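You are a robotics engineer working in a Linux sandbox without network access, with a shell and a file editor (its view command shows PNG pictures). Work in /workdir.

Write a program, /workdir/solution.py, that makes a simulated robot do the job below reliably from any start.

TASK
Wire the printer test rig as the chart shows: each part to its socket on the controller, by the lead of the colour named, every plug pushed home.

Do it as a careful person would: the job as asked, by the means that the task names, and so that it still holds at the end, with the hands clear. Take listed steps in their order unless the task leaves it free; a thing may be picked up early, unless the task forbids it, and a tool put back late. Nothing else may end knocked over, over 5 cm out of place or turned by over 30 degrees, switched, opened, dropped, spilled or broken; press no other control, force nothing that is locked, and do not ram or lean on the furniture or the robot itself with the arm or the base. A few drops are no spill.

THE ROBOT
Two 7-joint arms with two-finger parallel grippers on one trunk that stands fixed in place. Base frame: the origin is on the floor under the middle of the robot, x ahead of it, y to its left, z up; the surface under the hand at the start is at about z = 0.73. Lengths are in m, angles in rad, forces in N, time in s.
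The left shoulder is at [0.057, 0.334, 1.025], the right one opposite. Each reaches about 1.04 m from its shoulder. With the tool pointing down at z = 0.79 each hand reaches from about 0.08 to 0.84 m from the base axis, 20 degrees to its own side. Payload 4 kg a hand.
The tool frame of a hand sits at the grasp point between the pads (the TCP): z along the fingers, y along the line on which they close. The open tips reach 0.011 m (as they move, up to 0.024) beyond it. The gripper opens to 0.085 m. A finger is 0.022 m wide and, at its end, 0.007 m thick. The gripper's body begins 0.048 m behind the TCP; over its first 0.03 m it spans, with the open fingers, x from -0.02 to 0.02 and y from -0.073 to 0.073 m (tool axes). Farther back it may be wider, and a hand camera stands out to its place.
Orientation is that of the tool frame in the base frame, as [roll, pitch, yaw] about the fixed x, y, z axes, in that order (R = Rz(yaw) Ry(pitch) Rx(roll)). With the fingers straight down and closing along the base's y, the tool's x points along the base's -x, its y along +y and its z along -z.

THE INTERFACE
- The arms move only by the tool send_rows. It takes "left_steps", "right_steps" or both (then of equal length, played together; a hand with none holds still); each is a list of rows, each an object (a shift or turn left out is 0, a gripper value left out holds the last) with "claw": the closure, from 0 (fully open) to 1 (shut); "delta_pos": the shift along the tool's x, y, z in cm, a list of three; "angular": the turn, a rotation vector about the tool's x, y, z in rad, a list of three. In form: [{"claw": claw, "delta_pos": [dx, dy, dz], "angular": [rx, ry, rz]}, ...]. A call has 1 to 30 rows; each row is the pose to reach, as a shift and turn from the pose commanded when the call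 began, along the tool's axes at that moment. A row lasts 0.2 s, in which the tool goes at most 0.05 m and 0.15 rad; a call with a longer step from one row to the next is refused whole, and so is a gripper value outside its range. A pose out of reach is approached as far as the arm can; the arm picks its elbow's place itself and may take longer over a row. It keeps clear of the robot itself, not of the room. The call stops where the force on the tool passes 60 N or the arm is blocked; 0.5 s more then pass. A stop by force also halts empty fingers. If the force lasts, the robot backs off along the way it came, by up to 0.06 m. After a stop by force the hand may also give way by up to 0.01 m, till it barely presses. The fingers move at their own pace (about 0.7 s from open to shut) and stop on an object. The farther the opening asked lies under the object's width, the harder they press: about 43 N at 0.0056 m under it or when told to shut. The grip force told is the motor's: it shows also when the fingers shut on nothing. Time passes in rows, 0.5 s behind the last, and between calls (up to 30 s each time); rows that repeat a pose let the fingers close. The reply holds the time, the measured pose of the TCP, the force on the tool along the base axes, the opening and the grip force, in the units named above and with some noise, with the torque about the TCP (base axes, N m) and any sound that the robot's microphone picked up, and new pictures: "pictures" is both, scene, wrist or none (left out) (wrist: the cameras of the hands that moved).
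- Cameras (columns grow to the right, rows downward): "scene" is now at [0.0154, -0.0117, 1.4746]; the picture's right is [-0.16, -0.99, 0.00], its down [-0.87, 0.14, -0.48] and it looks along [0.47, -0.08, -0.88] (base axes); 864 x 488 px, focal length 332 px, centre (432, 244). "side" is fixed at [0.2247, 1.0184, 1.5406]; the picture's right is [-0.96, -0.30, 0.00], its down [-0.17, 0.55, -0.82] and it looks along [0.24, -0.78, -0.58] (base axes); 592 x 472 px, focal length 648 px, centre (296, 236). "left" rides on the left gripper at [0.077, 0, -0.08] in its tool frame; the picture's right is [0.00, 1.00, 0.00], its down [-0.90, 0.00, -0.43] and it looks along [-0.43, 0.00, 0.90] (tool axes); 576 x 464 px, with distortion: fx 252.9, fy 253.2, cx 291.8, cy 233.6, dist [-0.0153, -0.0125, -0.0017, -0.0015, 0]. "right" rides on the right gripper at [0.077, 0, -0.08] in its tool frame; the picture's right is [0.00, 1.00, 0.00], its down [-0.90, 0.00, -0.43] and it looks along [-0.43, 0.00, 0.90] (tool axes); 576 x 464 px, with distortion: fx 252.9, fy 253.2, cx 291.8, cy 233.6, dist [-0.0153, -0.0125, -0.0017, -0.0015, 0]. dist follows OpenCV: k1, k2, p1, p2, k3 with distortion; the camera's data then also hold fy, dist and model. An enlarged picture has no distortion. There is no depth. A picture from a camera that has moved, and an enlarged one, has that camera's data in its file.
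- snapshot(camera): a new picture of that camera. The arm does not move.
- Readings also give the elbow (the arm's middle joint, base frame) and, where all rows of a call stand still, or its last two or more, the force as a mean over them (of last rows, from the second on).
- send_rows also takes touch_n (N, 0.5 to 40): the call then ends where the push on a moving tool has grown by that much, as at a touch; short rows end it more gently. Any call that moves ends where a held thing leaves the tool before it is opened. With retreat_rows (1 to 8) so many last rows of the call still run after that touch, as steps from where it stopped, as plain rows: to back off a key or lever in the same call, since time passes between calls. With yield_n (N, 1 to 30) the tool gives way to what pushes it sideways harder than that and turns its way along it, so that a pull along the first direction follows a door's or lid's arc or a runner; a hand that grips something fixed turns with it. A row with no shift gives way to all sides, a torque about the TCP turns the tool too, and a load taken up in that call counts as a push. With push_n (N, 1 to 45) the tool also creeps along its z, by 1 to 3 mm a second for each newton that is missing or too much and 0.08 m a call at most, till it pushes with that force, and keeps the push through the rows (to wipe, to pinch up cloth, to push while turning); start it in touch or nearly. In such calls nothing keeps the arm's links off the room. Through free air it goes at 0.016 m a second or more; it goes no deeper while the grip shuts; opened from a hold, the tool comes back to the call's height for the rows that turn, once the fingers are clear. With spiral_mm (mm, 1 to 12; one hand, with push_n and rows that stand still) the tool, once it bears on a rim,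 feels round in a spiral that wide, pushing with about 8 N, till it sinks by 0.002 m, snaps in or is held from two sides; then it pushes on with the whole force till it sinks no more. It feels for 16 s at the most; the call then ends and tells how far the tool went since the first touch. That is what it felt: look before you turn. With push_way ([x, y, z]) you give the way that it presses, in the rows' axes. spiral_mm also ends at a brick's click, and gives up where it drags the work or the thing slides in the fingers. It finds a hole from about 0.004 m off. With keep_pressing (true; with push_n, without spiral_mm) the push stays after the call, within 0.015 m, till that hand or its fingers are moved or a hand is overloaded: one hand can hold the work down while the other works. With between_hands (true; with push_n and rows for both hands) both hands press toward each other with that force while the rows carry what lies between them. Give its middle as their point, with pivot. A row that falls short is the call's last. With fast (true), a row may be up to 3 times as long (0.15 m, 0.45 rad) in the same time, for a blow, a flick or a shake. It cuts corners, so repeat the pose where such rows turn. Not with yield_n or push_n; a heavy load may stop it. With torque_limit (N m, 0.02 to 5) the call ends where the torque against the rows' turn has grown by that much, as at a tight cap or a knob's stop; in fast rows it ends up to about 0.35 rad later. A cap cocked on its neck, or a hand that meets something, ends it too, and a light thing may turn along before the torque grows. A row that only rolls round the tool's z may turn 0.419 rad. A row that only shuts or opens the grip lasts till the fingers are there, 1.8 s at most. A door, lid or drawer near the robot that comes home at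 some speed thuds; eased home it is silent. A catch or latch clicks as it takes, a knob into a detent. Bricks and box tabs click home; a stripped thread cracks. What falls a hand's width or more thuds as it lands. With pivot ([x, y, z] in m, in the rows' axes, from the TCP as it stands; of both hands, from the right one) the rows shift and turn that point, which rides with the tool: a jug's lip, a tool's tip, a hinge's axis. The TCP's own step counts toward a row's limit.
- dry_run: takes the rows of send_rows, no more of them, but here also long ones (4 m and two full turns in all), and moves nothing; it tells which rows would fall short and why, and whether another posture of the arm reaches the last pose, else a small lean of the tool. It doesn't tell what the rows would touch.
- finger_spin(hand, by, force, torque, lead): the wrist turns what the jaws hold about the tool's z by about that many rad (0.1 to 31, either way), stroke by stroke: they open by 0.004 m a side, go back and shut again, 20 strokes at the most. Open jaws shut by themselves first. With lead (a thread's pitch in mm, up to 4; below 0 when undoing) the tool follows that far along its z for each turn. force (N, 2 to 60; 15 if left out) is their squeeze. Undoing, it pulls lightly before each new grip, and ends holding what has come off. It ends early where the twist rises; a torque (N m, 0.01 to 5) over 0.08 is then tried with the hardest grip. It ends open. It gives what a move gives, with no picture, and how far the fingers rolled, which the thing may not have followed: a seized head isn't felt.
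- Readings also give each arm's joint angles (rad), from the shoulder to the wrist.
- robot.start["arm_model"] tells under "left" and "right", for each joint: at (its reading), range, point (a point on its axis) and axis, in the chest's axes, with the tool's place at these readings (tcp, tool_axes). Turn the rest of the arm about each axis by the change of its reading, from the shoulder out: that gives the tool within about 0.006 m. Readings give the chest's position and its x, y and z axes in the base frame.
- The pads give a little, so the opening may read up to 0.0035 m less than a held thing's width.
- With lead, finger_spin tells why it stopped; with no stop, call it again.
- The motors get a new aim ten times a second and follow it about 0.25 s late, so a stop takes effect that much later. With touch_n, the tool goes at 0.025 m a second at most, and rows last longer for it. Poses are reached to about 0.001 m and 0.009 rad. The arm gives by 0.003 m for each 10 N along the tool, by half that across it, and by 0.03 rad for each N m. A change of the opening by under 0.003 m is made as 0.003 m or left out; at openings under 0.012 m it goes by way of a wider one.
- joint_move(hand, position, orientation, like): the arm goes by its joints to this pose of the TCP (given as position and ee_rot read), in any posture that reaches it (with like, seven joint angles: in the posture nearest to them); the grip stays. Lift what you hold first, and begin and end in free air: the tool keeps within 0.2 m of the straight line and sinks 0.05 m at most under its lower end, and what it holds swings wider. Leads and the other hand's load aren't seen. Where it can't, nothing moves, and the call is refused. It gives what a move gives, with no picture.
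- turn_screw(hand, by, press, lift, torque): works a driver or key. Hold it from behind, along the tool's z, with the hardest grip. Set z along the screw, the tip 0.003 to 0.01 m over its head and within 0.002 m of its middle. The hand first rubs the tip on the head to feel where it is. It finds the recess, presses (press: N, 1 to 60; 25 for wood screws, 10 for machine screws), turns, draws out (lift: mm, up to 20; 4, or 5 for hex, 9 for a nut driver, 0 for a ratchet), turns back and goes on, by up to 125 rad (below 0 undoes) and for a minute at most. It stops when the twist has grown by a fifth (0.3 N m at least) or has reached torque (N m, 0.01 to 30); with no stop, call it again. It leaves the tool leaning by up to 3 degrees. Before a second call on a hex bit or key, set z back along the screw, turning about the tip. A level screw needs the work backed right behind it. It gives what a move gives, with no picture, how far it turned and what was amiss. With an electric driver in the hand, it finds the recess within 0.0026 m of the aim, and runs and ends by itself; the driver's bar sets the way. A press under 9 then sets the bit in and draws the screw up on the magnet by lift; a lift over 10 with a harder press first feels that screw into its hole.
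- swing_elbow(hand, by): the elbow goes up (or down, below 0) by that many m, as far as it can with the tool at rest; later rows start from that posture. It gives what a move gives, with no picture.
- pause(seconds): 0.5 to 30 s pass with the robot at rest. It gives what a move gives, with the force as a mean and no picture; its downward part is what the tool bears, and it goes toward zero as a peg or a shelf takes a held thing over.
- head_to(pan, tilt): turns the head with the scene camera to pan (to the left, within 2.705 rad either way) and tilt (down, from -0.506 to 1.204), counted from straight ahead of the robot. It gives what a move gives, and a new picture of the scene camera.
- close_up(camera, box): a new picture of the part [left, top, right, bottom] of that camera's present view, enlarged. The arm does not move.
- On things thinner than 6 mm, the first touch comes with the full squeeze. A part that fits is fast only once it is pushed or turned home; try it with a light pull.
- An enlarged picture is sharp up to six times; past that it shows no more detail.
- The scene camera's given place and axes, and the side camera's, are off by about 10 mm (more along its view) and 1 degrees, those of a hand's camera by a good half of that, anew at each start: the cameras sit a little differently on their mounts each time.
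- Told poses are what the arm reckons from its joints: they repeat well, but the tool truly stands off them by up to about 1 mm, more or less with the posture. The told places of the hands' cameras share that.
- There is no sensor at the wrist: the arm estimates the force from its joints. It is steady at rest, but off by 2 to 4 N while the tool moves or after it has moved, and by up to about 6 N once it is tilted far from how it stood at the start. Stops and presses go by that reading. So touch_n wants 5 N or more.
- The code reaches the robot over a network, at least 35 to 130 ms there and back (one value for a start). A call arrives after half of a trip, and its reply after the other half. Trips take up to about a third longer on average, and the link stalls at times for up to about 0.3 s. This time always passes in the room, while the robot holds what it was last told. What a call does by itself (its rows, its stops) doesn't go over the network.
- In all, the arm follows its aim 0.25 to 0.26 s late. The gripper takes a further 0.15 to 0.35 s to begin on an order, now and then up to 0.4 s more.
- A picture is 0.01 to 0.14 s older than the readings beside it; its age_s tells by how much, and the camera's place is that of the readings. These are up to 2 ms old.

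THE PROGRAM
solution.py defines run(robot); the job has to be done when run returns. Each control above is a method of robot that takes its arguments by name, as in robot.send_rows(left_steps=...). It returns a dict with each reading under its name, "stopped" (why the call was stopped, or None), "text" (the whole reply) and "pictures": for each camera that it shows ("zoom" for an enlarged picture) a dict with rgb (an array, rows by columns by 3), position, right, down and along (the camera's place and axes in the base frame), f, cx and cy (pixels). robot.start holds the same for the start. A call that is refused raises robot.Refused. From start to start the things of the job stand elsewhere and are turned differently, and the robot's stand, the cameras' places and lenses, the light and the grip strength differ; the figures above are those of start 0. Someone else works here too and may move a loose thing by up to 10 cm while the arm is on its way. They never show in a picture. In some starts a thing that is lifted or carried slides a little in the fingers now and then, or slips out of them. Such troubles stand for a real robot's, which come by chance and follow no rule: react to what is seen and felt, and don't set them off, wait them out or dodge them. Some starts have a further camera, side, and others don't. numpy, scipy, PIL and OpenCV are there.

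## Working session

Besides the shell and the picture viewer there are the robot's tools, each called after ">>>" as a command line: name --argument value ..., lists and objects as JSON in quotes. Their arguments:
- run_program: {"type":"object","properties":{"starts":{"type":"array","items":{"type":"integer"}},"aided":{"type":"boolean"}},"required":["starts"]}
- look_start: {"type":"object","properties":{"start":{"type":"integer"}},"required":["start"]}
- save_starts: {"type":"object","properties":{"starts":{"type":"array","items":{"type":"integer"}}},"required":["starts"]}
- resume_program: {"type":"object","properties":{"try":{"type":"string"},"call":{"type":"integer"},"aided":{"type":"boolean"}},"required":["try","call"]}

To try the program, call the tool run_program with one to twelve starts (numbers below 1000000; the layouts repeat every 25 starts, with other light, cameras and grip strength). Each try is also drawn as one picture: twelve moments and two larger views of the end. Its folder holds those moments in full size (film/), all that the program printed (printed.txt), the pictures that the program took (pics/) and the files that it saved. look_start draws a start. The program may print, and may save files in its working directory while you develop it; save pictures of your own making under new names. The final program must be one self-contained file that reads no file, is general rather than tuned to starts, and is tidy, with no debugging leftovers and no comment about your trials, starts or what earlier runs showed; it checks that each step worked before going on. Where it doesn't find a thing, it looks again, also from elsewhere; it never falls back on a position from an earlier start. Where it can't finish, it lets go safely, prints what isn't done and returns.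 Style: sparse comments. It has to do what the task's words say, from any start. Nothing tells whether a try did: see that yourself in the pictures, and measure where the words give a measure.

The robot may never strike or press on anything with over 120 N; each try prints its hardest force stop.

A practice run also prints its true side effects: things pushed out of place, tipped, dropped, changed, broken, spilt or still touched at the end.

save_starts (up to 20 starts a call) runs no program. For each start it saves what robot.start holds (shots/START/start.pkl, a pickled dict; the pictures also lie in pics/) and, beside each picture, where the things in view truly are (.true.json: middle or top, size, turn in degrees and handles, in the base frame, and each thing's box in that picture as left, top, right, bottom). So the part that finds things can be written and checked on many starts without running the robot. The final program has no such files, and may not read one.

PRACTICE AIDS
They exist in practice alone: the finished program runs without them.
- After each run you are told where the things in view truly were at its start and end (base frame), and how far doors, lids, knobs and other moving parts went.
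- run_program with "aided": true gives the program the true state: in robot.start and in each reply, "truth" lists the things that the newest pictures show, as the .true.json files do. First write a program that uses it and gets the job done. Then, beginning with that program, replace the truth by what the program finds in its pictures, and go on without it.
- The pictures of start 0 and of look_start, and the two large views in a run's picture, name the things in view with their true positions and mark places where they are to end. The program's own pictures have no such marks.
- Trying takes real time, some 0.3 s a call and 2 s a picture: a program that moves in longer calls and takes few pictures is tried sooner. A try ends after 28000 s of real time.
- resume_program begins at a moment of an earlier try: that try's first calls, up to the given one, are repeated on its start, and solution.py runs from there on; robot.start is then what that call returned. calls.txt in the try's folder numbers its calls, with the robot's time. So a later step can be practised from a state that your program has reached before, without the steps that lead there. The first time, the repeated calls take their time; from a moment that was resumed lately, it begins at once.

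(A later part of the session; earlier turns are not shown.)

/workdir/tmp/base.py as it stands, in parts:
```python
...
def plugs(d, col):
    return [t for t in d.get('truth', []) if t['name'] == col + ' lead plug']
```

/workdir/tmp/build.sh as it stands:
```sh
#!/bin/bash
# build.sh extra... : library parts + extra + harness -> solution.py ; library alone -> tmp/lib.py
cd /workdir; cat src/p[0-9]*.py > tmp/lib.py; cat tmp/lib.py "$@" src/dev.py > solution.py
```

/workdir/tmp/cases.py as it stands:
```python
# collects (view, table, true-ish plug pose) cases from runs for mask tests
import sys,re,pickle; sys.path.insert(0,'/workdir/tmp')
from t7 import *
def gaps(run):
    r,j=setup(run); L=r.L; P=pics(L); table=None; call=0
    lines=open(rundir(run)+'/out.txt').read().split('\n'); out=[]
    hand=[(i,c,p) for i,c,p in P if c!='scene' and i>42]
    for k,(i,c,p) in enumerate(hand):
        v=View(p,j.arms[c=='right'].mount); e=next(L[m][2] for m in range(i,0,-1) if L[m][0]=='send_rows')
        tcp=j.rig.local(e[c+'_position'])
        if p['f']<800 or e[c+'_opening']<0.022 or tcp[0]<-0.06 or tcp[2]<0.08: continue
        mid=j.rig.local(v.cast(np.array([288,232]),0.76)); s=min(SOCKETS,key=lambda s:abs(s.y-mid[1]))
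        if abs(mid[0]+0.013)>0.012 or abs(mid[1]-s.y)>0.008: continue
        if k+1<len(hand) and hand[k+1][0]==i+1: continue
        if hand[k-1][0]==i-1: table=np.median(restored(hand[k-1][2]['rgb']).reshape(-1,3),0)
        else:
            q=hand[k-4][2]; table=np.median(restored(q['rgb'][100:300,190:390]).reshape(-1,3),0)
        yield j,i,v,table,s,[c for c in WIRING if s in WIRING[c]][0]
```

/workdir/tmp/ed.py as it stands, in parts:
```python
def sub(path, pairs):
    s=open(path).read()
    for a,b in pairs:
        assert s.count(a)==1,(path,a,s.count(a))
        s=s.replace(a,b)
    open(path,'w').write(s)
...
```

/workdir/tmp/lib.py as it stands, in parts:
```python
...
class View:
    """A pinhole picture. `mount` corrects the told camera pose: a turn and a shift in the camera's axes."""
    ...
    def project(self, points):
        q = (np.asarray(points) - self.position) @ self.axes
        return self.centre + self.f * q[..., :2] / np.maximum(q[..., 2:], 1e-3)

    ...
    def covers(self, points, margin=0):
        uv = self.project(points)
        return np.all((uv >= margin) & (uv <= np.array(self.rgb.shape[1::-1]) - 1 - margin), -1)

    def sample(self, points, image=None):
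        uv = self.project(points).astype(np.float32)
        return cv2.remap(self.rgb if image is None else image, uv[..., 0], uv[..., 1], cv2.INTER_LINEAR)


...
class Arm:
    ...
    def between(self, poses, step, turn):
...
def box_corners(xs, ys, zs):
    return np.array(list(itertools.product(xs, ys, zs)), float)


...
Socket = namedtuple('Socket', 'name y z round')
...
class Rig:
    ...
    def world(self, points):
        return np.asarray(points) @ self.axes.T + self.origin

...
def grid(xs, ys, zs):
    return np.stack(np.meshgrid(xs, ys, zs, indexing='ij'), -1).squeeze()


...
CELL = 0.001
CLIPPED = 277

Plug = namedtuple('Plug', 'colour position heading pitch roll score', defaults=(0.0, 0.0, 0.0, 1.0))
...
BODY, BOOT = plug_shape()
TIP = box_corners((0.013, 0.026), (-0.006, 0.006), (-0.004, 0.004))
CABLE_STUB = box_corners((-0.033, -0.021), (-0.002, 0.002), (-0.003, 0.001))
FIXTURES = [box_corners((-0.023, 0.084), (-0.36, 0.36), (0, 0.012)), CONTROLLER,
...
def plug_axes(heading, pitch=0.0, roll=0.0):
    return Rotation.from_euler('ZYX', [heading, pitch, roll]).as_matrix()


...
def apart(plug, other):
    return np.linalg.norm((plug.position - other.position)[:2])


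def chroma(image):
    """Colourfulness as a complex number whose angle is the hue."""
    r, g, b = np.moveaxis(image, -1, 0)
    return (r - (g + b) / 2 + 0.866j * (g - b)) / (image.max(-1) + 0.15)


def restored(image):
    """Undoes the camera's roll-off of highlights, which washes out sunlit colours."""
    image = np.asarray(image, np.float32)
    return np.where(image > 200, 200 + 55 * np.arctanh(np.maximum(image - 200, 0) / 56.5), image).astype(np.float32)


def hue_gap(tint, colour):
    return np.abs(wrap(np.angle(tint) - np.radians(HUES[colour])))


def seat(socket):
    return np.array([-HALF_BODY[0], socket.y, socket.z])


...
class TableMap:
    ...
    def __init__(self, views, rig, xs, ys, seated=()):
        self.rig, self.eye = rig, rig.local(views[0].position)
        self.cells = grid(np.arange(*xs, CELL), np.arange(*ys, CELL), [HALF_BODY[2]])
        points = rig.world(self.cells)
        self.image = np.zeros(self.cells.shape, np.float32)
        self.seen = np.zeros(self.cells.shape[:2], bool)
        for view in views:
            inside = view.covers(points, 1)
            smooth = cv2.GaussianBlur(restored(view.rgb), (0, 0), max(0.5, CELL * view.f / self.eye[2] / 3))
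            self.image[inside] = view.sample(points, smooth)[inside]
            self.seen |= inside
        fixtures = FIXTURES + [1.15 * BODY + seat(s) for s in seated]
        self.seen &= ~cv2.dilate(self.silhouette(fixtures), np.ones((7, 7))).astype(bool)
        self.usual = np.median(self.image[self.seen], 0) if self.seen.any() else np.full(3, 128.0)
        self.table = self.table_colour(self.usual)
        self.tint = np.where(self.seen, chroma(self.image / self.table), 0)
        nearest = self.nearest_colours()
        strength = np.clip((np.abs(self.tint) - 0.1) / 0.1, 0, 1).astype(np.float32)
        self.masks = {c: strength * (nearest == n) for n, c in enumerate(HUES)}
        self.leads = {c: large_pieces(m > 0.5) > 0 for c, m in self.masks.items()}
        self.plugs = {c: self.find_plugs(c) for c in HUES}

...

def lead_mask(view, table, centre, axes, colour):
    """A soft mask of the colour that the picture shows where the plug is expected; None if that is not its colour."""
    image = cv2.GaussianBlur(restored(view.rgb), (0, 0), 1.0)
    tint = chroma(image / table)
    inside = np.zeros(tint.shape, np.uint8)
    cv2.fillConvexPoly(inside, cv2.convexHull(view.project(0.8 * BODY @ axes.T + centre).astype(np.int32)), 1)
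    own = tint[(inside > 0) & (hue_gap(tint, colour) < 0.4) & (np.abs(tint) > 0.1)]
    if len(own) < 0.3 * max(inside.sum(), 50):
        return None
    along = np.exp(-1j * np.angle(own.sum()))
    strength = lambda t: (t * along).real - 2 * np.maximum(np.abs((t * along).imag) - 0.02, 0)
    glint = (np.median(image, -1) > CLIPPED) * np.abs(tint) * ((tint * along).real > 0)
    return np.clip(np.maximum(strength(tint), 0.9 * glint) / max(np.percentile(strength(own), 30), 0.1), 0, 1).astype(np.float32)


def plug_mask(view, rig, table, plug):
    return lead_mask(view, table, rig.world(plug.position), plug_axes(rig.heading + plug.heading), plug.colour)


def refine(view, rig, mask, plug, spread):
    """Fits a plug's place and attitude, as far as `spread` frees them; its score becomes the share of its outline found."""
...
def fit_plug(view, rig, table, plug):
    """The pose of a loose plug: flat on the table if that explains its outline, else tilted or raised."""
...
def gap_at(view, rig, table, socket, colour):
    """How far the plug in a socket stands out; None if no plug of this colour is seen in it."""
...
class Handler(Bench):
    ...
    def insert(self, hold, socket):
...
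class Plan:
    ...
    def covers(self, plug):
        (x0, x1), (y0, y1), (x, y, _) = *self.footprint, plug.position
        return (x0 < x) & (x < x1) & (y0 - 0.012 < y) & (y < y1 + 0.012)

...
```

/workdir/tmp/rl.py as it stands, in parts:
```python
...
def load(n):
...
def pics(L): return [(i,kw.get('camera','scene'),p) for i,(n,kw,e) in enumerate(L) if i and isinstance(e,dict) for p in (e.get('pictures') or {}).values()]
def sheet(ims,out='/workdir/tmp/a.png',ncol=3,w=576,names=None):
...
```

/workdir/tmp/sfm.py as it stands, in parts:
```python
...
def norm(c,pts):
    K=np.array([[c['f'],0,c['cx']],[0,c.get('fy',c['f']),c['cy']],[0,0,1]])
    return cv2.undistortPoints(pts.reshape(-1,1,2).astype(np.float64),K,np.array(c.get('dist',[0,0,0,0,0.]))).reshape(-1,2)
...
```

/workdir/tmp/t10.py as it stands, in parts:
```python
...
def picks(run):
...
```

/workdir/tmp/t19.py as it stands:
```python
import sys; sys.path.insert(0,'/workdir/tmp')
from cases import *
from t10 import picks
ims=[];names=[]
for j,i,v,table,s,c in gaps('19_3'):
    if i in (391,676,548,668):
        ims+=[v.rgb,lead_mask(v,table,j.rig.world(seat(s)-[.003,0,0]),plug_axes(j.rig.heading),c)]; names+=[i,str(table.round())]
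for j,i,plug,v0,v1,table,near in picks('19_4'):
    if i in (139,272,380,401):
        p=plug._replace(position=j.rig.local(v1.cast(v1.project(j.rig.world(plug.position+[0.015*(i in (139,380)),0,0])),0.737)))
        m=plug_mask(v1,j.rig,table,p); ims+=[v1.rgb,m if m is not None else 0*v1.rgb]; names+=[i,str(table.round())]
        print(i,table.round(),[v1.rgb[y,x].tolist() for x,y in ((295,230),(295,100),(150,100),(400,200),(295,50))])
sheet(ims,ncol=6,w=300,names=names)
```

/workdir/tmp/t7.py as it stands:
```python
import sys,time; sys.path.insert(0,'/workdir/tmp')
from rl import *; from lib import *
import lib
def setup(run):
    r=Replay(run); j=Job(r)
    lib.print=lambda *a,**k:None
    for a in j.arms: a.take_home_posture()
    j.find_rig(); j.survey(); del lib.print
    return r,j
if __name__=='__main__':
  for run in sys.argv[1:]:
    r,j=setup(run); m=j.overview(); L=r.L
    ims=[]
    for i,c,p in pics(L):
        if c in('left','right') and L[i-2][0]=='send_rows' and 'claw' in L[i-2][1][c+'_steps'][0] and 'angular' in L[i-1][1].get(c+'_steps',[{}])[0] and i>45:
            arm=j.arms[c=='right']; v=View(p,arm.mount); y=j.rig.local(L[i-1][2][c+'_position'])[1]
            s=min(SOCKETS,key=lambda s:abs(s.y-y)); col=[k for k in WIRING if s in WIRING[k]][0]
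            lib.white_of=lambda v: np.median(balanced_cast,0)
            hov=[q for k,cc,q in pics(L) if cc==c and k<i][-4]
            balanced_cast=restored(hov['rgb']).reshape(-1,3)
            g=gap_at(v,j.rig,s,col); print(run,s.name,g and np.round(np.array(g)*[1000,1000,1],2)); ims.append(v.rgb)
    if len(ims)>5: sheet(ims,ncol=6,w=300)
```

```bash
cd /workdir && cat tmp/rl.py tmp/sh.py tmp/lg.sh tmp/ed.py; ls; ls tries 2>/dev/null | tail -40; df -h . | tail -1
```

```text
import pickle,glob,cv2,numpy as np,os
def rundir(n):
    a,b=str(n).split('_'); return f'/workdir/runs/{int(a):03d}_start{b}'
class Lazy(dict):
    def get(s,k,d=None): return s[k] if k=='rgb' or k in s else d
    def __missing__(s,k):
        if k=='rgb': return np.ascontiguousarray(cv2.imread(s['file'])[...,::-1])
        raise KeyError(k)
def load(n):
    d=rundir(n); out=[]; f=open(d+'/log.pkl','rb')
    while True:
        try: out.append(pickle.load(f))
        except EOFError: break
    files=sorted(glob.glob(d+'/pics/*.png'),key=lambda x:(int(os.path.basename(x).split('_')[0]),x))
    by={}
    for x in files: by.setdefault(os.path.basename(x).split('_',1)[1][:-4],[]).append(x)
    for i,(name,kw,e) in enumerate(out):
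        if isinstance(e,dict) and e.get('pictures'):
            for k in e['pictures']:
                e['pictures'][k]=Lazy(e['pictures'][k],file=by[k].pop(0) if by.get(k) else None)
    return out
def pics(L): return [(i,kw.get('camera','scene'),p) for i,(n,kw,e) in enumerate(L) if i and isinstance(e,dict) for p in (e.get('pictures') or {}).values()]
def sheet(ims,out='/workdir/tmp/a.png',ncol=3,w=576,names=None):
    o=[]
    for k,im in enumerate(ims):
        if im.ndim==2: im=np.dstack([im]*3)
        if im.dtype!=np.uint8: im=np.clip(im*255,0,255).astype(np.uint8)
        h=int(im.shape[0]*w/im.shape[1]); im=cv2.resize(np.ascontiguousarray(im[...,::-1]),(w,h),interpolation=cv2.INTER_AREA if w<im.shape[1] else cv2.INTER_LINEAR)
        if names: cv2.putText(im,str(names[k]),(4,14),0,0.5,(0,0,255),1)
        o.append(im)
    H=max(i.shape[0] for i in o)
    o=[np.pad(i,((0,H-i.shape[0]),(0,0),(0,0))) for i in o]
    while len(o)%ncol: o.append(np.zeros_like(o[0]))
    cv2.imwrite(out,np.vstack([np.hstack(o[i:i+ncol]) for i in range(0,len(o),ncol)]))
class Done(BaseException): pass
class Replay:
    class Refused(Exception): pass
    def __init__(s,n): s.L=load(n); s.start=s.L[0][2]; s.n=0
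    def __getattr__(s,name):
        def call(**kw):
            s.n+=1
            if s.n>=len(s.L) or s.L[s.n][0]!=name: raise Done(f'{s.n} {name}')
            e=s.L[s.n][2]
            if isinstance(e,str): raise s.Refused(e)
            return e
        return call
if __name__=='__main__':
    import sys
    L=load(sys.argv[1]); P={i:p for i,c,p in pics(L)}
    if len(sys.argv)==2: print([(i,c) for i,c,p in pics(L)])
    else:
        idx=[]
        for a in sys.argv[4:]:
            if '-' in a: lo,hi=map(int,a.split('-')); idx+=[i for i in P if lo<=i<=hi]
            else: idx.append(int(a))
        sheet([P[i]['rgb'] for i in idx],ncol=int(sys.argv[2]),w=int(sys.argv[3]),names=idx)
import sys; sys.path.insert(0,'/workdir/tmp')
from rl import *
# sh.py ncol w run:idx,idx,lo-hi ...   (idx = first picture at or after that call; 'oN' = overview pair at or before N, stitched)
ims=[];names=[]
for a in sys.argv[3:]:
    r,l=a.split(':'); P=pics(load(r))
    for t in l.split(','):
        if t[0]=='o':
            S=[(i,p) for i,c,p in P if c=='scene' and i<=int(t[1:])][-2:]
            A=sorted(S,key=lambda s:-s[1]['cx']); 
            from lib import View,grid
            vs=[View(p) for i,p in S]; mid=np.mean([v.cast(np.array(v.rgb.shape[1::-1])/2,0.737) for v in vs],0)
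            g=grid(mid[0]+np.arange(0.22,-0.2,-0.001),mid[1]+np.arange(0.5,-0.5,-0.001),[0.737]); im=np.zeros(g.shape,np.uint8)
            for v in vs: m=v.covers(g,1); im[m]=v.sample(g)[m]
            ims.append(im); names.append(f'{r} {t}')
        else:
            Q=[(i,p) for i,c,p in P if int(t.split('-')[0])<=i<=int(t.split('-')[1]) and c!='scene'] if '-' in t else [(i,p) for i,c,p in P if i>=int(t)][:1]
            ims+=[p['rgb'] for i,p in Q]; names+=[f'{r} {i}' for i,p in Q]
sheet(ims,ncol=int(sys.argv[1]),w=int(sys.argv[2]),names=names)
#!/bin/bash
# lg.sh run [pattern] [width]
d=$(python3 -c "a,b='$1'.split('_');print(f'/workdir/runs/{int(a):03d}_start{b}')")
grep -E "${2:-: from|press|TROUBLE|tug|Trace|Error|stopped}" $d/out.txt | sed -e 's/; the commanded pose.*//' -e 's/the force on the tool changed by as much as was asked/TOUCH/' | cut -c1-${3:-250}
def sub(path, pairs):
    s=open(path).read()
    for a,b in pairs:
        assert s.count(a)==1,(path,a,s.count(a))
        s=s.replace(a,b)
    open(path,'w').write(s)
def between(path,a,b,new):
    s=open(path).read(); i=s.index(a); k=s.index(b,i) if b else len(s)
    open(path,'w').write(s[:i]+new+s[k:])
pics
runs
shots
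solution.py
src
start0
tmp
/dev/vda        252G  3.5G   78G   5% /
```

```bash
cd /workdir && bash tmp/build.sh && time python tmp/t19.py
```

```text
139 [162. 149. 123.] [[238, 230, 111], [239, 244, 200], [183, 167, 138], [130, 120, 99], [239, 244, 198]]
272 [180. 166. 136.] [[254, 254, 175], [255, 247, 111], [217, 196, 161], [144, 134, 111], [255, 247, 112]]
380 [165. 147. 123.] [[238, 179, 113], [198, 167, 134], [142, 126, 107], [128, 113, 97], [200, 171, 142]]
401 [164. 148. 126.] [[252, 193, 125], [203, 175, 144], [78, 99, 143], [141, 126, 109], [206, 179, 147]]
real	0m8.554s
user	0m8.647s
sys	0m0.128s
```

View /workdir/tmp/a.png

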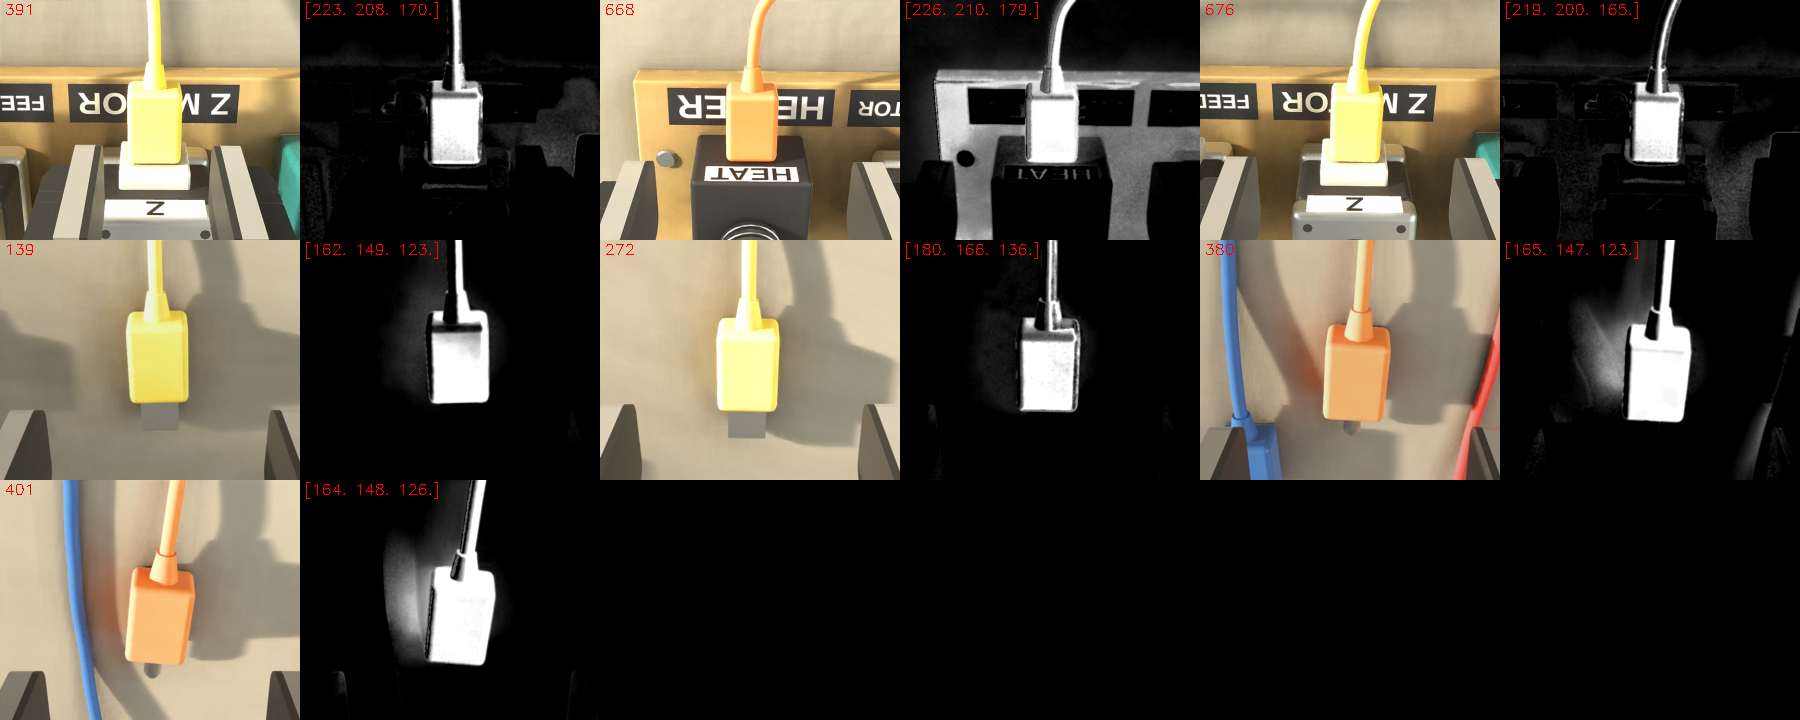

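```bash
cd /workdir && cat > tmp/t20.py <<'E'
import sys; sys.path.insert(0,'/workdir/tmp')
from rl import *
from lib import *
for run,idx in (('19_3',(391,668)),('19_4',(139,272,401))):
    P={i:p for i,c,p in pics(load(run))}
    for i in idx:
        im=P[i]['rgb']; b=cv2.GaussianBlur(im,(0,0),1.0)
        print(run,i,'max',b.reshape(-1,3).max(0),np.percentile(b.reshape(-1,3),99.5,0))
        y=230
        print('  row',' '.join(f"{x}:{','.join(map(str,b[y,x]))}" for x in range(228,264,4)))
        y=135
        print('  boot',' '.join(f"{x}:{','.join(map(str,b[y,x]))}" for x in range(268,330,5)))
E
python tmp/t20.py; cat start0/pics/000_left.json; ls shots | wc -l; ls shots | tr '\n' ' '
```

```text
19_3 391 max [255 255 255] [255. 255. 255.]
  row 228:64,56,46 232:68,58,48 236:74,62,50 240:83,67,48 244:205,190,154 248:255,255,248 252:254,254,212 256:253,253,165 260:254,255,157
  boot 268:198,160,97 273:195,156,92 278:231,212,167 283:255,255,255 288:255,255,254 293:254,255,219 298:255,255,164 303:255,253,103 308:254,246,86 313:250,238,83 318:181,145,87 323:184,147,90 328:189,152,92
19_3 668 max [255 255 255] [255. 255. 254.]
  row 228:71,58,54 232:73,56,52 236:79,56,52 240:107,72,55 244:254,253,201 248:255,250,173 252:254,216,126 256:255,203,109 260:255,201,106
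  boot 268:196,164,119 273:204,168,121 278:254,253,215 283:255,255,209 288:255,251,179 293:254,219,132 298:253,179,88 303:254,162,77 308:235,154,84 313:183,157,117 318:181,157,117 323:177,153,114 328:176,152,114
19_4 139 max [242 246 234] [240. 244. 212.]
  row 228:143,125,95 232:139,121,91 236:139,120,88 240:141,121,88 244:179,168,131 248:240,245,190 252:239,243,156 256:238,233,121 260:239,232,113
  boot 268:138,116,73 273:146,122,73 278:234,234,216 283:238,243,221 288:238,243,213 293:238,243,202 298:239,243,172 303:239,235,124 308:237,218,94 313:238,220,96 318:239,227,103 323:234,221,106 328:161,136,76
19_4 272 max [255 255 255] [255. 255. 248.]
  row 228:255,255,246 232:254,255,229 236:255,254,191 240:255,255,173 244:255,254,170 248:255,255,170 252:255,255,170 256:254,254,169 260:255,255,169
  boot 268:255,255,255 273:254,254,251 278:255,255,238 283:255,255,218 288:255,255,162 293:253,243,111 298:255,248,118 303:255,252,120 308:182,167,107 313:164,147,115 318:170,153,121 323:182,164,133 328:186,168,137
19_4 401 max [254 253 247] [253. 248. 239.]
  row 228:196,148,111 232:202,153,116 236:202,151,114 240:202,150,113 244:203,147,110 248:226,192,155 252:252,251,202 256:252,240,185 260:252,217,157
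  boot 268:196,167,136 273:194,164,133 278:189,161,129 283:181,153,122 288:174,146,115 293:177,148,117 298:183,150,120 303:222,124,81 308:254,246,199 313:252,247,193 318:253,228,170 323:251,177,105 328:243,144,68
{"position": [0.388, 0.2842, 1.1562], "right": [0.0036, 1.0, 0.0016], "down": [0.9026, -0.004, 0.4304], "along": [0.4304, -0.0001, -0.9026], "f": 252.9, "cx": 291.8, "cy": 233.6, "fy": 253.2, "dist": [-0.0153, -0.0125, -0.0017, -0.0015, 0], "model": "radial", "age_s": 0.015}72
0 1 10 100 101 102 103 104 105 106 107 108 109 11 110 111 125 126 127 128 129 130 131 132 133 134 135 136 2 25 26 27 28 29 3 30 31 32 33 34 35 36 4 5 50 51 52 53 54 55 56 57 58 59 6 60 61 7 75 76 77 78 79 8 80 81 82 83 84 85 86 9 
```

```bash
cd /workdir && tmp/lg.sh 19_4 ': from|TROUBLE|tug|^ends' 230 | sed -n 1,30p | cut -c1-200; cat > tmp/t21.py <<'E'
import sys,pickle,glob; sys.path.insert(0,'/workdir/tmp')
from rl import *
from lib import *
rows=[]
for d in glob.glob('shots/*'):
    s=pickle.load(open(d+'/start.pkl','rb')); out=[]
    for cam in ('scene','left','right'):
        im=cv2.GaussianBlur(s['pictures'][cam]['rgb'],(0,0),0.7); v=View(s['pictures'][cam])
        pts=grid(np.arange(0.35,0.55,0.004),np.arange(-0.45,0.45,0.004),[0.73]); ok=v.covers(pts,2)
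        px=v.sample(pts,im)[ok]
        out.append((np.percentile(px,90,0).astype(int).tolist(),im.reshape(-1,3).max(0).tolist()))
    rows.append((max(o[0][0] for o in out),d[6:],out))
for r in sorted(rows)[::-1][:14]: print(r[1],r[2])
E
python tmp/t21.py
```

```text
ends {'blue': [(-0.062, -0.007, -0.1), (-0.075, -0.082, -0.1)], 'red': [(-0.109, 0.045, -0.4), (-0.078, 0.115, -0.4)], 'green': [(-0.116, 0.293, -0.0), (-0.121, 0.37, -0.0)], 'yellow': [(-0.14, -0.37,
blue: from [-0.075 -0.082] to [-0.23 -0.06] cost 2.87 call 42 order pyorgb
ends {'blue': [(-0.171, -0.006, -0.3), (-0.225, -0.063, -0.0)], 'red': [(-0.109, 0.045, -0.4), (-0.078, 0.115, -0.4)], 'green': [(-0.116, 0.293, -0.0), (-0.121, 0.37, -0.0)], 'yellow': [(-0.14, -0.37,
purple: from [-0.079 -0.207] to feed motor cost 2.26 call 62 order pyorgb
ends {'blue': [(-0.171, -0.006, -0.3), (-0.225, -0.063, -0.0)], 'red': [(-0.109, 0.045, -0.4), (-0.078, 0.115, -0.4)], 'green': [(-0.116, 0.293, -0.0), (-0.121, 0.37, -0.0)], 'yellow': [(-0.14, -0.37,
purple: from [-0.067 -0.136] to controller FEED cost 1.19 call 99 order pyorgb
ends {'blue': [(-0.171, -0.006, -0.3), (-0.225, -0.063, -0.0)], 'red': [(-0.109, 0.045, -0.4), (-0.078, 0.115, -0.4)], 'green': [(-0.116, 0.293, -0.0), (-0.121, 0.37, -0.0)], 'yellow': [(-0.14, -0.37,
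yellow: from [-0.123 -0.295] to Z motor cost 2.45 call 135 order yorgb
TROUBLE there is no room beside the yellow plug call 139
ends {'blue': [(-0.171, -0.006, -0.3), (-0.225, -0.063, -0.0)], 'red': [(-0.109, 0.045, -0.4), (-0.078, 0.115, -0.4)], 'green': [(-0.116, 0.293, -0.0), (-0.121, 0.37, -0.0)], 'yellow': [(-0.14, -0.37,
yellow: from [-0.118 -0.299] to Z motor cost 2.45 call 143 order yorgb
  tug [-0.168 -0.291  0.007] 3.07 [-0.05   0.002  0.   ] 0.0029 [-0.0003 -0.0007 -0.0002]
ends {'blue': [(-0.171, -0.006, -0.3), (-0.225, -0.063, -0.0)], 'red': [(-0.109, 0.045, -0.4), (-0.078, 0.115, -0.4)], 'green': [(-0.116, 0.293, -0.0), (-0.121, 0.37, -0.0)], 'yellow': [(-0.14, -0.37,
TROUBLE a yellow plug was not found call 175
ends {'blue': [(-0.171, -0.006, -0.3), (-0.225, -0.063, -0.0)], 'red': [(-0.109, 0.045, -0.4), (-0.078, 0.115, -0.4)], 'green': [(-0.116, 0.293, -0.0), (-0.12, 0.37, -0.0)], 'yellow': [(-0.14, -0.37, 
TROUBLE a yellow plug was not found call 197
ends {'blue': [(-0.171, -0.006, -0.3), (-0.225, -0.063, -0.0)], 'red': [(-0.109, 0.045, -0.4), (-0.078, 0.115, -0.4)], 'green': [(-0.116, 0.293, -0.0), (-0.121, 0.37, -0.0)], 'yellow': [(-0.14, -0.37,
yellow: from [-0.18  -0.289] to Z motor cost 2.38 call 220 order yorgb
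TROUBLE the yellow plug is not where it was seen call 222
ends {'blue': [(-0.171, -0.006, -0.3), (-0.225, -0.063, -0.0)], 'red': [(-0.109, 0.045, -0.4), (-0.078, 0.115, -0.4)], 'green': [(-0.116, 0.293, -0.0), (-0.121, 0.37, -0.0)], 'yellow': [(-0.14, -0.37,
TROUBLE a yellow plug was not found call 245
ends {'blue': [(-0.171, -0.006, -0.3), (-0.225, -0.063, -0.0)], 'red': [(-0.109, 0.045, -0.4), (-0.078, 0.115, -0.4)], 'green': [(-0.116, 0.293, -0.0), (-0.12, 0.37, -0.0)], 'yellow': [(-0.14, -0.37, 
yellow: from [-0.179 -0.289] to Z motor cost 2.38 call 268 order yorgb
ends {'blue': [(-0.171, -0.006, -0.3), (-0.225, -0.063, -0.0)], 'red': [(-0.109, 0.045, -0.4), (-0.078, 0.115, -0.4)], 'green': [(-0.116, 0.293, -0.0), (-0.121, 0.37, -0.0)], 'yellow': [(-0.129, -0.35
yellow: from [-0.129 -0.357] to controller Z cost 1.33 call 302 order yorgb
ends {'blue': [(-0.171, -0.006, -0.3), (-0.225, -0.063, -0.0)], 'red': [(-0.109, 0.045, -0.4), (-0.078, 0.115, -0.4)], 'green': [(-0.116, 0.293, -0.0), (-0.121, 0.37, -0.0)], 'orange': [(-0.106, 0.17,
orange: from [-0.106  0.17 ] to [-0.21   0.045] cost 8.56 call 336 order orgb
ends {'blue': [(-0.171, -0.006, -0.3), (-0.225, -0.063, -0.0)], 'red': [(-0.109, 0.045, -0.4), (-0.078, 0.115, -0.4)], 'green': [(-0.116, 0.293, -0.0), (-0.12, 0.37, -0.0)], 'orange': [(-0.177, 0.202,
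orange: from [-0.177  0.202] to [-0.15   0.105] cost 5.25 call 356 order orgb
ends {'blue': [(-0.171, -0.006, -0.3), (-0.225, -0.063, -0.0)], 'red': [(-0.109, 0.045, -0.4), (-0.078, 0.115, -0.4)], 'green': [(-0.116, 0.293, -0.0), (-0.121, 0.37, -0.0)], 'orange': [(-0.142, 0.107
1 [([223, 204, 177], [255, 255, 253]), ([185, 172, 152], [255, 255, 255]), ([254, 253, 220], [255, 255, 255])]
3 [([164, 159, 141], [222, 223, 223]), ([253, 252, 245], [255, 255, 255]), ([204, 188, 168], [255, 255, 251])]
4 [([240, 211, 171], [255, 255, 243]), ([230, 210, 181], [254, 240, 224]), ([249, 235, 203], [255, 255, 255])]
54 [([222, 201, 170], [255, 255, 255]), ([248, 226, 193], [255, 255, 255]), ([225, 203, 170], [255, 255, 255])]
28 [([166, 159, 146], [244, 244, 244]), ([177, 165, 147], [255, 255, 255]), ([240, 218, 193], [255, 255, 253])]
32 [([219, 203, 174], [255, 255, 255]), ([235, 205, 170], [255, 251, 238]), ([238, 222, 192], [255, 255, 255])]
33 [([216, 209, 193], [255, 255, 253]), ([237, 232, 222], [255, 255, 255]), ([205, 207, 205], [253, 255, 255])]
55 [([226, 209, 176], [255, 255, 255]), ([234, 221, 189], [255, 255, 255]), ([200, 183, 153], [218, 217, 216])]
85 [([155, 153, 138], [247, 247, 246]), ([226, 213, 189], [255, 255, 255]), ([171, 168, 152], [239, 239, 231])]
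11 [([181, 179, 167], [255, 255, 255]), ([226, 216, 200], [255, 255, 254]), ([161, 164, 156], [232, 240, 244])]
29 [([225, 208, 186], [255, 255, 255]), ([206, 227, 221], [255, 255, 255]), ([222, 215, 198], [255, 255, 255])]
102 [([225, 219, 195], [255, 255, 255]), ([221, 209, 183], [255, 255, 255]), ([208, 201, 182], [253, 249, 242])]
10 [([184, 184, 178], [246, 245, 248]), ([224, 216, 207], [255, 255, 255]), ([203, 205, 202], [255, 255, 255])]
107 [([184, 177, 162], [255, 255, 248]), ([223, 211, 190], [255, 254, 244]), ([180, 178, 165], [249, 255, 255])]
```

```bash
cd /workdir && python tmp/sh.py 3 620 19_4:153-165,220-222 && cp tmp/a.png tmp/b.png && python tmp/sh.py 2 950 19_4:o160,o220 19_3:o50 19_1:o50 && python - <<'E'
import cv2,numpy as np
a=cv2.imread('/workdir/tmp/a.png');b=cv2.imread('/workdir/tmp/b.png');print(a.shape,b.shape)
w=max(a.shape[1],b.shape[1]); p=lambda x:np.pad(x,((0,0),(0,w-x.shape[1]),(0,0)))
cv2.imwrite('/workdir/tmp/a.png',np.vstack([p(a),p(b)]))
E
```

```text
(798, 1900, 3) (496, 1860, 3)
```

View /workdir/tmp/a.png

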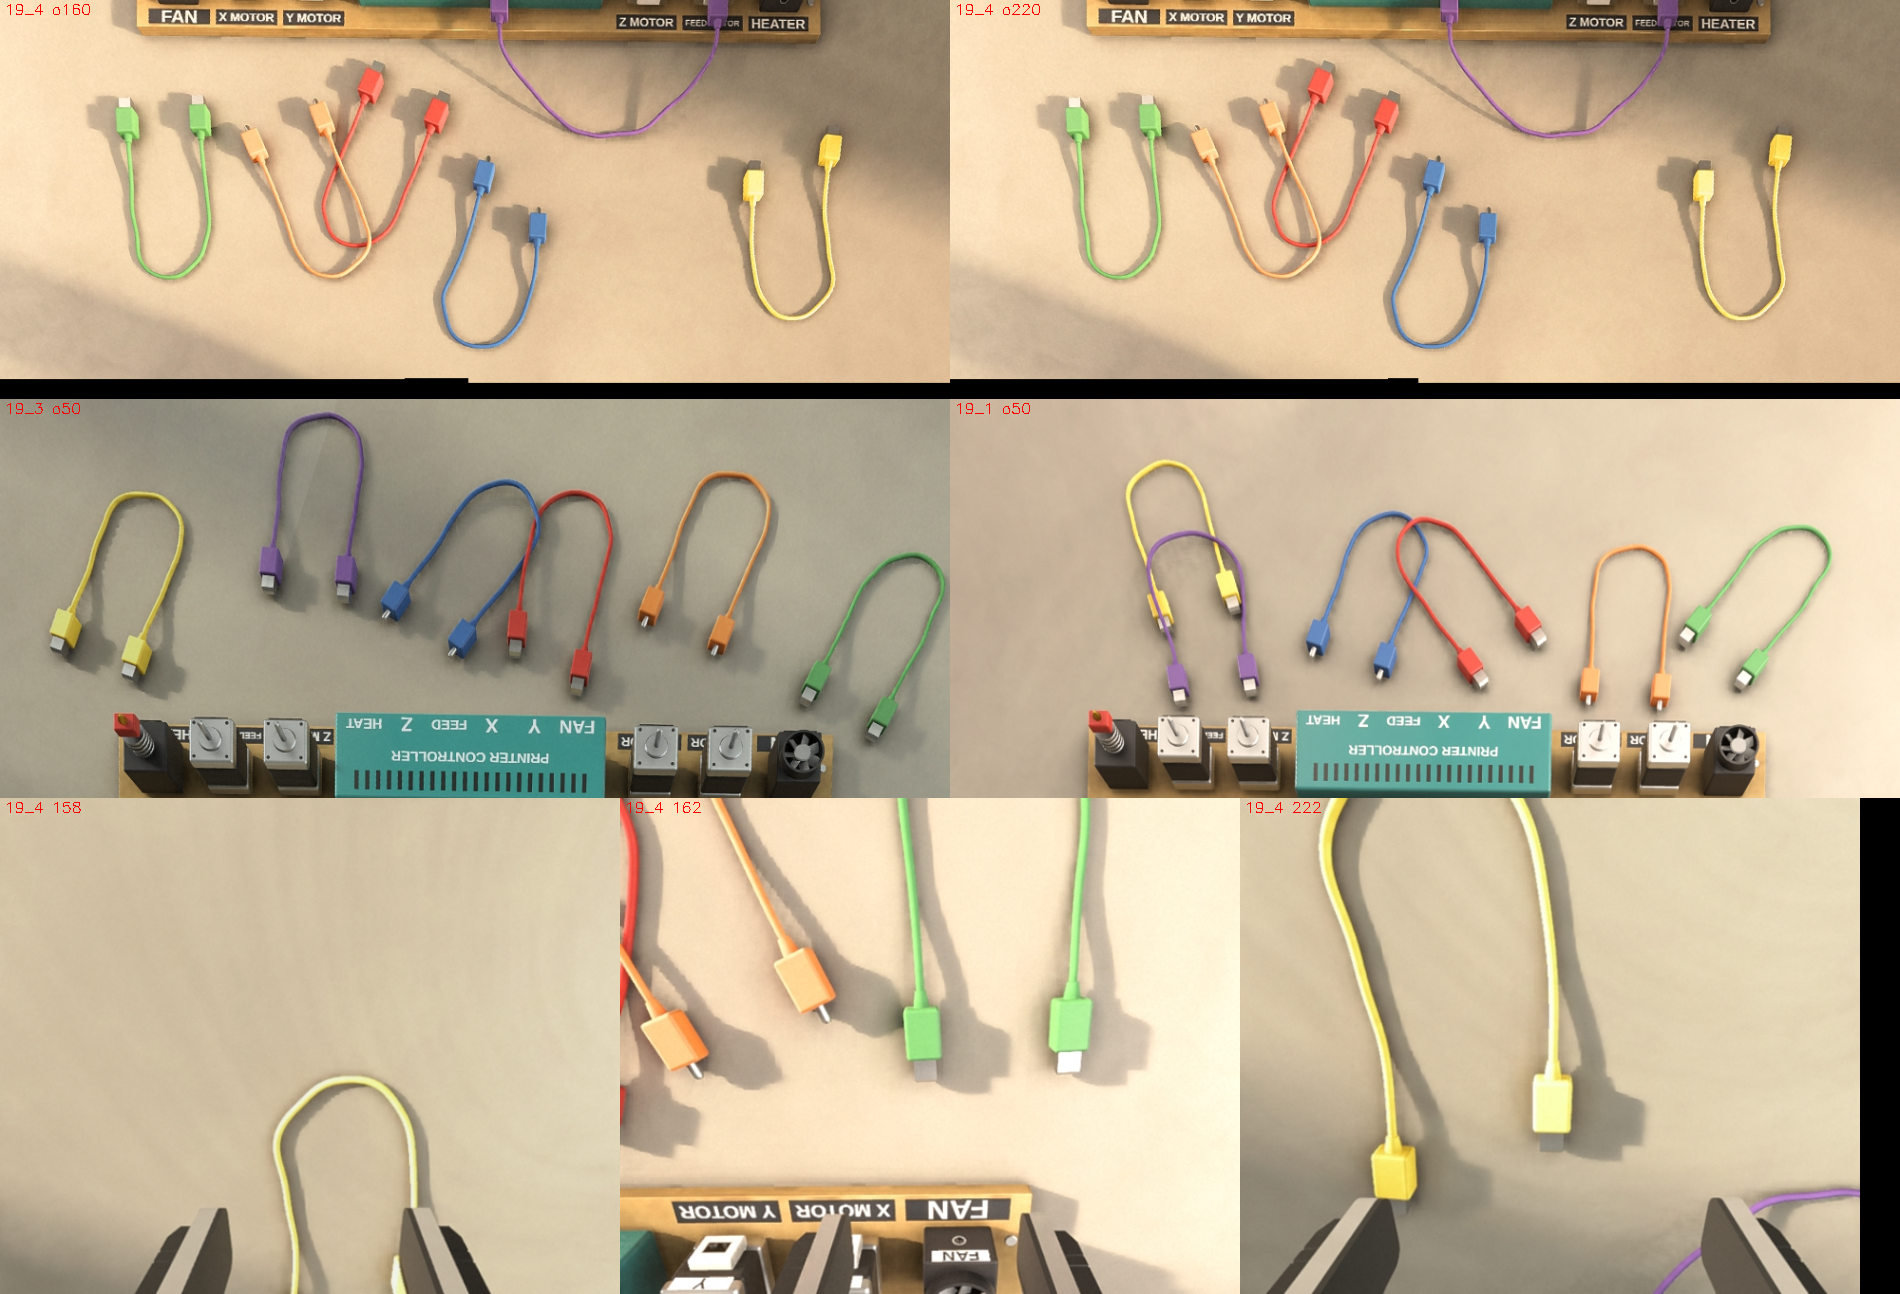

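```bash
cd /workdir && ls runs | tr '\n' ' '; cat > tmp/mk.py <<'E'
# collect light-weight test cases from runs into tmp/cases.pkl
import sys,pickle,os; sys.path.insert(0,'/workdir/tmp')
from cases import *
from t10 import picks
from t16 import holds
C=pickle.load(open('/workdir/tmp/cases.pkl','rb')) if os.path.exists('/workdir/tmp/cases.pkl') else {}
def pv(v): return dict(rgb=cv2.imencode('.png',v.rgb)[1],f=v.f,centre=v.centre,axes=v.axes,position=v.position)
for run in sys.argv[1:]:
    out=dict(picks=[],gaps=[])
    for j,i,plug,v0,v1,table,near in picks(run):
        ps=[p for p in near.plugs[plug.colour] if apart(p,plug)<0.03]
        out['picks'].append((i,tuple(ps[0] if ps else plug),pv(v0),pv(v1),table))
    for j,i,v,table,s,c in gaps(run): out['gaps'].append((i,pv(v),table,tuple(s),c))
    out['rig']=(*j.rig.origin[:2],j.rig.heading); C[run]=out; print(run,len(out['picks']),len(out['gaps']))
pickle.dump(C,open('/workdir/tmp/cases.pkl','wb'))
E
time python tmp/mk.py 19_1 19_3 19_4 19_10 18_1 18_2 18_6 18_10 17_1 17_8 17_9 14_5 2>&1 | tail -15; ls -la tmp/cases.pkl
```

```text
002_start0 003_start0 004_start0 005_start0 006_start9 007_start0 007_start1 007_start10 007_start11 007_start2 007_start3 007_start4 007_start5 007_start6 007_start7 007_start8 007_start9 008_start26 008_start4 012_start0 013_start0 014_start5 014_start9 015_start1 015_start8 015_start9 016_start1 016_start10 016_start8 016_start9 017_start1 017_start8 017_start9 018_start1 018_start10 018_start2 018_start6 019_start1 019_start10 019_start3 019_start4 19_1 19 24
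19_3 19 15
19_4 18 24
19_10 18 24
18_1 23 11
18_2 18 24
18_6 17 25
18_10 12 2
17_1 20 10
17_8 18 24
17_9 24 24
14_5 16 12
-rw-r--r-- 1 agent agent 226044250 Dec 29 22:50 tmp/cases.pkl
real	1m50.249s
user	1m45.564s
sys	0m2.086s
```

```bash
cd /workdir && cp tmp/lib.py tmp/lib_old.py && cat > tmp/x.py <<'E'
import sys; sys.path.insert(0,'/workdir/tmp')
from ed import *
p='/workdir/src/p4_plugs.py'
sub(p,[("""def hue_gap(""",'''def tint_of(image, table):
    """Chroma against the table's colour. A channel that may be clipped counts as no weaker than the others."""
    relative = image / table
    doubt = np.clip((image - BRIGHT) / 15, 0, 1)
    return chroma(relative + doubt * (relative.max(-1, keepdims=True) - relative))


def hue_gap('''),
("CLIPPED = 277\n","BRIGHT, CLIPPED = 222, 277\n"),
("self.tint = np.where(self.seen, chroma(self.image / self.table), 0)","self.tint = np.where(self.seen, tint_of(self.image, self.table), 0)"),
])
between(p,"def lead_mask(","def plug_mask(",'''def lead_mask(view, table, centre, axes, colour):
    """A soft mask of the colour, and the glints, that the picture shows where the plug is expected; None if that is not its colour."""
    def region(points):
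        return cv2.fillConvexPoly(np.zeros(tint.shape, np.uint8), cv2.convexHull(view.project(points @ axes.T + centre).astype(np.int32)), 1) > 0

    image = cv2.GaussianBlur(restored(view.rgb), (0, 0), 1.0)
    tint = tint_of(image, table)
    inside = region(0.8 * BODY)
    own = tint[inside & (hue_gap(tint, colour) < 0.4) & (np.abs(tint) > 0.1)]
    if len(own) < 0.3 * max(inside.sum(), 50):
        return None
    along = np.exp(-1j * np.angle(own.sum()))
    strength = lambda t: (t * along).real - 2 * np.maximum(np.abs((t * along).imag) - 0.02, 0)
    mask = strength(tint) / max(np.percentile(strength(own), 30), 0.1)
    glint = (np.median(image, -1) - max(np.percentile(image[..., 1], 80) + 8, 205)) / 16
    lit = np.median(image[inside].max(-1)) > BRIGHT
    return np.clip(np.maximum(mask, glint * lit * region(GLINT_ZONE)), 0, 1).astype(np.float32)


''')
sub(p,[("CABLE_STUB = ","GLINT_ZONE = box_corners((-0.03, 0.008), (-0.016, 0.016), (0, 0.007))\nCABLE_STUB = ")])
E
python tmp/x.py && bash tmp/build.sh && cat > tmp/ev.py <<'E'
# ev.py libname runs... : scores on the cached cases
import sys,pickle,importlib; sys.path.insert(0,'/workdir/tmp')
import cv2,numpy as np
from rl import sheet
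C=pickle.load(open('/workdir/tmp/cases.pkl','rb'))
def mv(lib,d):
    v=lib.View.__new__(lib.View); v.__dict__.update(d); v.rgb=cv2.imdecode(d['rgb'],1); return v
def run(lib,r,only=None):
    c=C[r]; rig=lib.Rig(*c['rig']); lib.print=lambda *a,**k:log.append(a[0]); out={}
    for i,p,v0,v1,table in c['picks']:
        if only and p[0][0] not in only: continue
        a=lib.fit_plug(mv(lib,v0),rig,table,lib.Plug(*p)); b=lib.fit_plug(mv(lib,v1),rig,table,a)
        out['p',i]=(p[0][0],a,b)
    for i,v,table,s,col in c['gaps']:
        if only and col[0] not in only: continue
        log=[]; lib.gap_at(mv(lib,v),rig,table,lib.Socket(*s),col)
        out['g',i]=(col[0],[float(x) for x in log[0].split()[-3:]] if log else [0,0,0])
    return out
if __name__=='__main__':
    import lib,lib_old,os
    only=sys.argv[1]; old=pickle.load(open('/workdir/tmp/old.pkl','rb')) if os.path.exists('/workdir/tmp/old.pkl') else {}
    f=lambda b:f'{b.score*100:.0f}'+(f'(z{b.position[2]*1000:.0f} p{b.pitch:.1f} r{b.roll:.1f})' if b.pitch or b.roll else '')
    for r in sys.argv[2:] or C:
        if r not in old: old[r]=run(lib_old,r); pickle.dump(old,open('/workdir/tmp/old.pkl','wb'))
        new=run(lib,r,only); o=old[r]; s=[]
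        for k,n in new.items():
            if k[0]=='p':
                d=np.linalg.norm(n[2].position-o[k][2].position)*1000
                if min(n[1].score,n[2].score,o[k][1].score,o[k][2].score)<0.8 or d>0.7 or n[2].pitch or n[2].roll: s.append(f'{n[0]}{k[1]} {f(o[k][1])}/{f(o[k][2])}>{f(n[1])}/{f(n[2])}')
            elif min(n[1][2],o[k][1][2])<0.72 or abs(n[1][0]-o[k][1][0])>0.5: s.append(f'G{n[0]}{k[1]} {o[k][1][0]}/{o[k][1][2]}>{n[1][0]}/{n[1][2]}')
        print(r,' | '.join(s),flush=True)
E
time python tmp/ev.py royg 19_3 19_4 19_1
```

```text
19_3 y335 71(z14 p0.6 r1.6)/80(z9 p0.2 r-0.0)>90(z13 p0.0 r-0.0)/92 | y399 76(z11 p-0.1 r1.4)/71>88(z13 p0.0 r-0.0)/90 | o557 89(z13 p-0.0 r0.0)/93(z7 p-0.0 r0.0)>89(z13 p-0.0 r0.0)/93(z7 p-0.0 r0.0) | Gy391 0.2/0.54>0.4/0.81 | Gy428 -0.6/0.58>-0.2/0.84 | Go547 -0.3/0.61>-0.0/0.56 | Go592 -0.2/0.78>0.5/0.69 | Go668 0.2/0.69>0.3/0.56 | Gy676 -0.1/0.48>0.2/0.8
19_4 y139 67/79(z25 p0.7 r1.6)>92(z13 p0.1 r0.1)/92 | y272 73/79(z9 p0.2 r0.0)>91(z13 p0.0 r0.1)/89 | o340 68/85>72/88 | o360 83(z12 p0.0 r0.0)/85>75/89 | o380 67/83(z24 p0.6 r1.6)>72/90 | o401 72/73>75/87 | o435 73(z19 p-0.1 r0.0)/74(z8 p-0.1 r0.0)>73(z17 p-0.0 r-0.3)/74
19_1 o228 87/90>0/80 | o487 80/86>65(z10 p0.2 r0.0)/91 | o507 79(z14 p0.0 r1.8)/90>65(z12 p0.1 r0.0)/87 | o527 88/93>0/89 | o606 87(z16 p-0.1 r0.0)/95(z8 p0.1 r0.0)>87(z16 p-0.1 r0.0)/95(z8 p0.1 r0.0)
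real	0m29.994s
user	0m27.924s
sys	0m1.887s
```

```bash
cd /workdir && cat > tmp/ev2.py <<'E'
# ev2.py run:kindIDX ... kind f(ar) c(lose) g(ap): picture with outline + mask
import sys; sys.path.insert(0,'/workdir/tmp')
from ev import *
import lib; from lib import *
lib.print=lambda *a,**k:None
ims=[];names=[]
for a in sys.argv[1:]:
    r,l=a.split(':'); c=C[r]; rig=Rig(*c['rig'])
    for t in l.split(','):
        k,i=t[0],int(t[1:])
        if k=='g':
            _,v,table,s,col=next(g for g in c['gaps'] if g[0]==i); v=mv(lib,v); p=Plug(col,seat(Socket(*s))); m=plug_mask(v,rig,table,p)
        else:
            _,p,v0,v1,table=next(g for g in c['picks'] if g[0]==i); p=Plug(*p); v=mv(lib,v0); m=plug_mask(v,rig,table,p); p=fit_plug(v,rig,table,p)
            if k=='c': v=mv(lib,v1); m=plug_mask(v,rig,table,p); p=fit_plug(v,rig,table,p)
        m=np.dstack([(np.zeros(v.rgb.shape[:2]) if m is None else m)*255]*3).astype(np.uint8)
        for part in (BODY,BOOT): cv2.polylines(m,[cv2.convexHull(np.round(v.project(rig.world(part@plug_axes(*p[2:5]).T+p.position))).astype(np.int32))],True,(255,0,0),1)
        u=v.project(rig.world(p.position)); h=int(0.032*v.f/np.linalg.norm(rig.world(p.position)-v.position))
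        crop=lambda im:cv2.getRectSubPix(im,(2*h,2*h),tuple(map(float,u)))
        print(r,t,table.round(),v.rgb[int(u[1]),int(u[0])])
        ims+=[crop(v.rgb),crop(m)]; names+=[r+' '+t,f'{p.score:.2f}']
sheet(ims,ncol=8,w=230,names=names)
E
python tmp/ev2.py 19_1:f228,f487,f507,c228 19_4:f340,f380,f435,c435 19_3:g547,g668,g592,f335
```

```text
19_1 f228 [250. 227. 188.] [254 235 150]
19_1 f487 [231. 210. 180.] [255 230 153]
19_1 f507 [232. 211. 181.] [255 229 154]
19_1 c228 [250. 227. 188.] [253 198 110]
19_4 f340 [198. 169. 144.] [252 210 147]
19_4 f380 [165. 147. 123.] [233 185 123]
19_4 f435 [202. 183. 155.] [244 206 149]
19_4 c435 [202. 183. 155.] [246 206 151]
19_3 g547 [180. 166. 144.] [254 205 110]
19_3 g668 [226. 210. 179.] [254 201 106]
19_3 g592 [185. 175. 154.] [255 187 101]
19_3 f335 [176. 164. 136.] [255 255 146]
```

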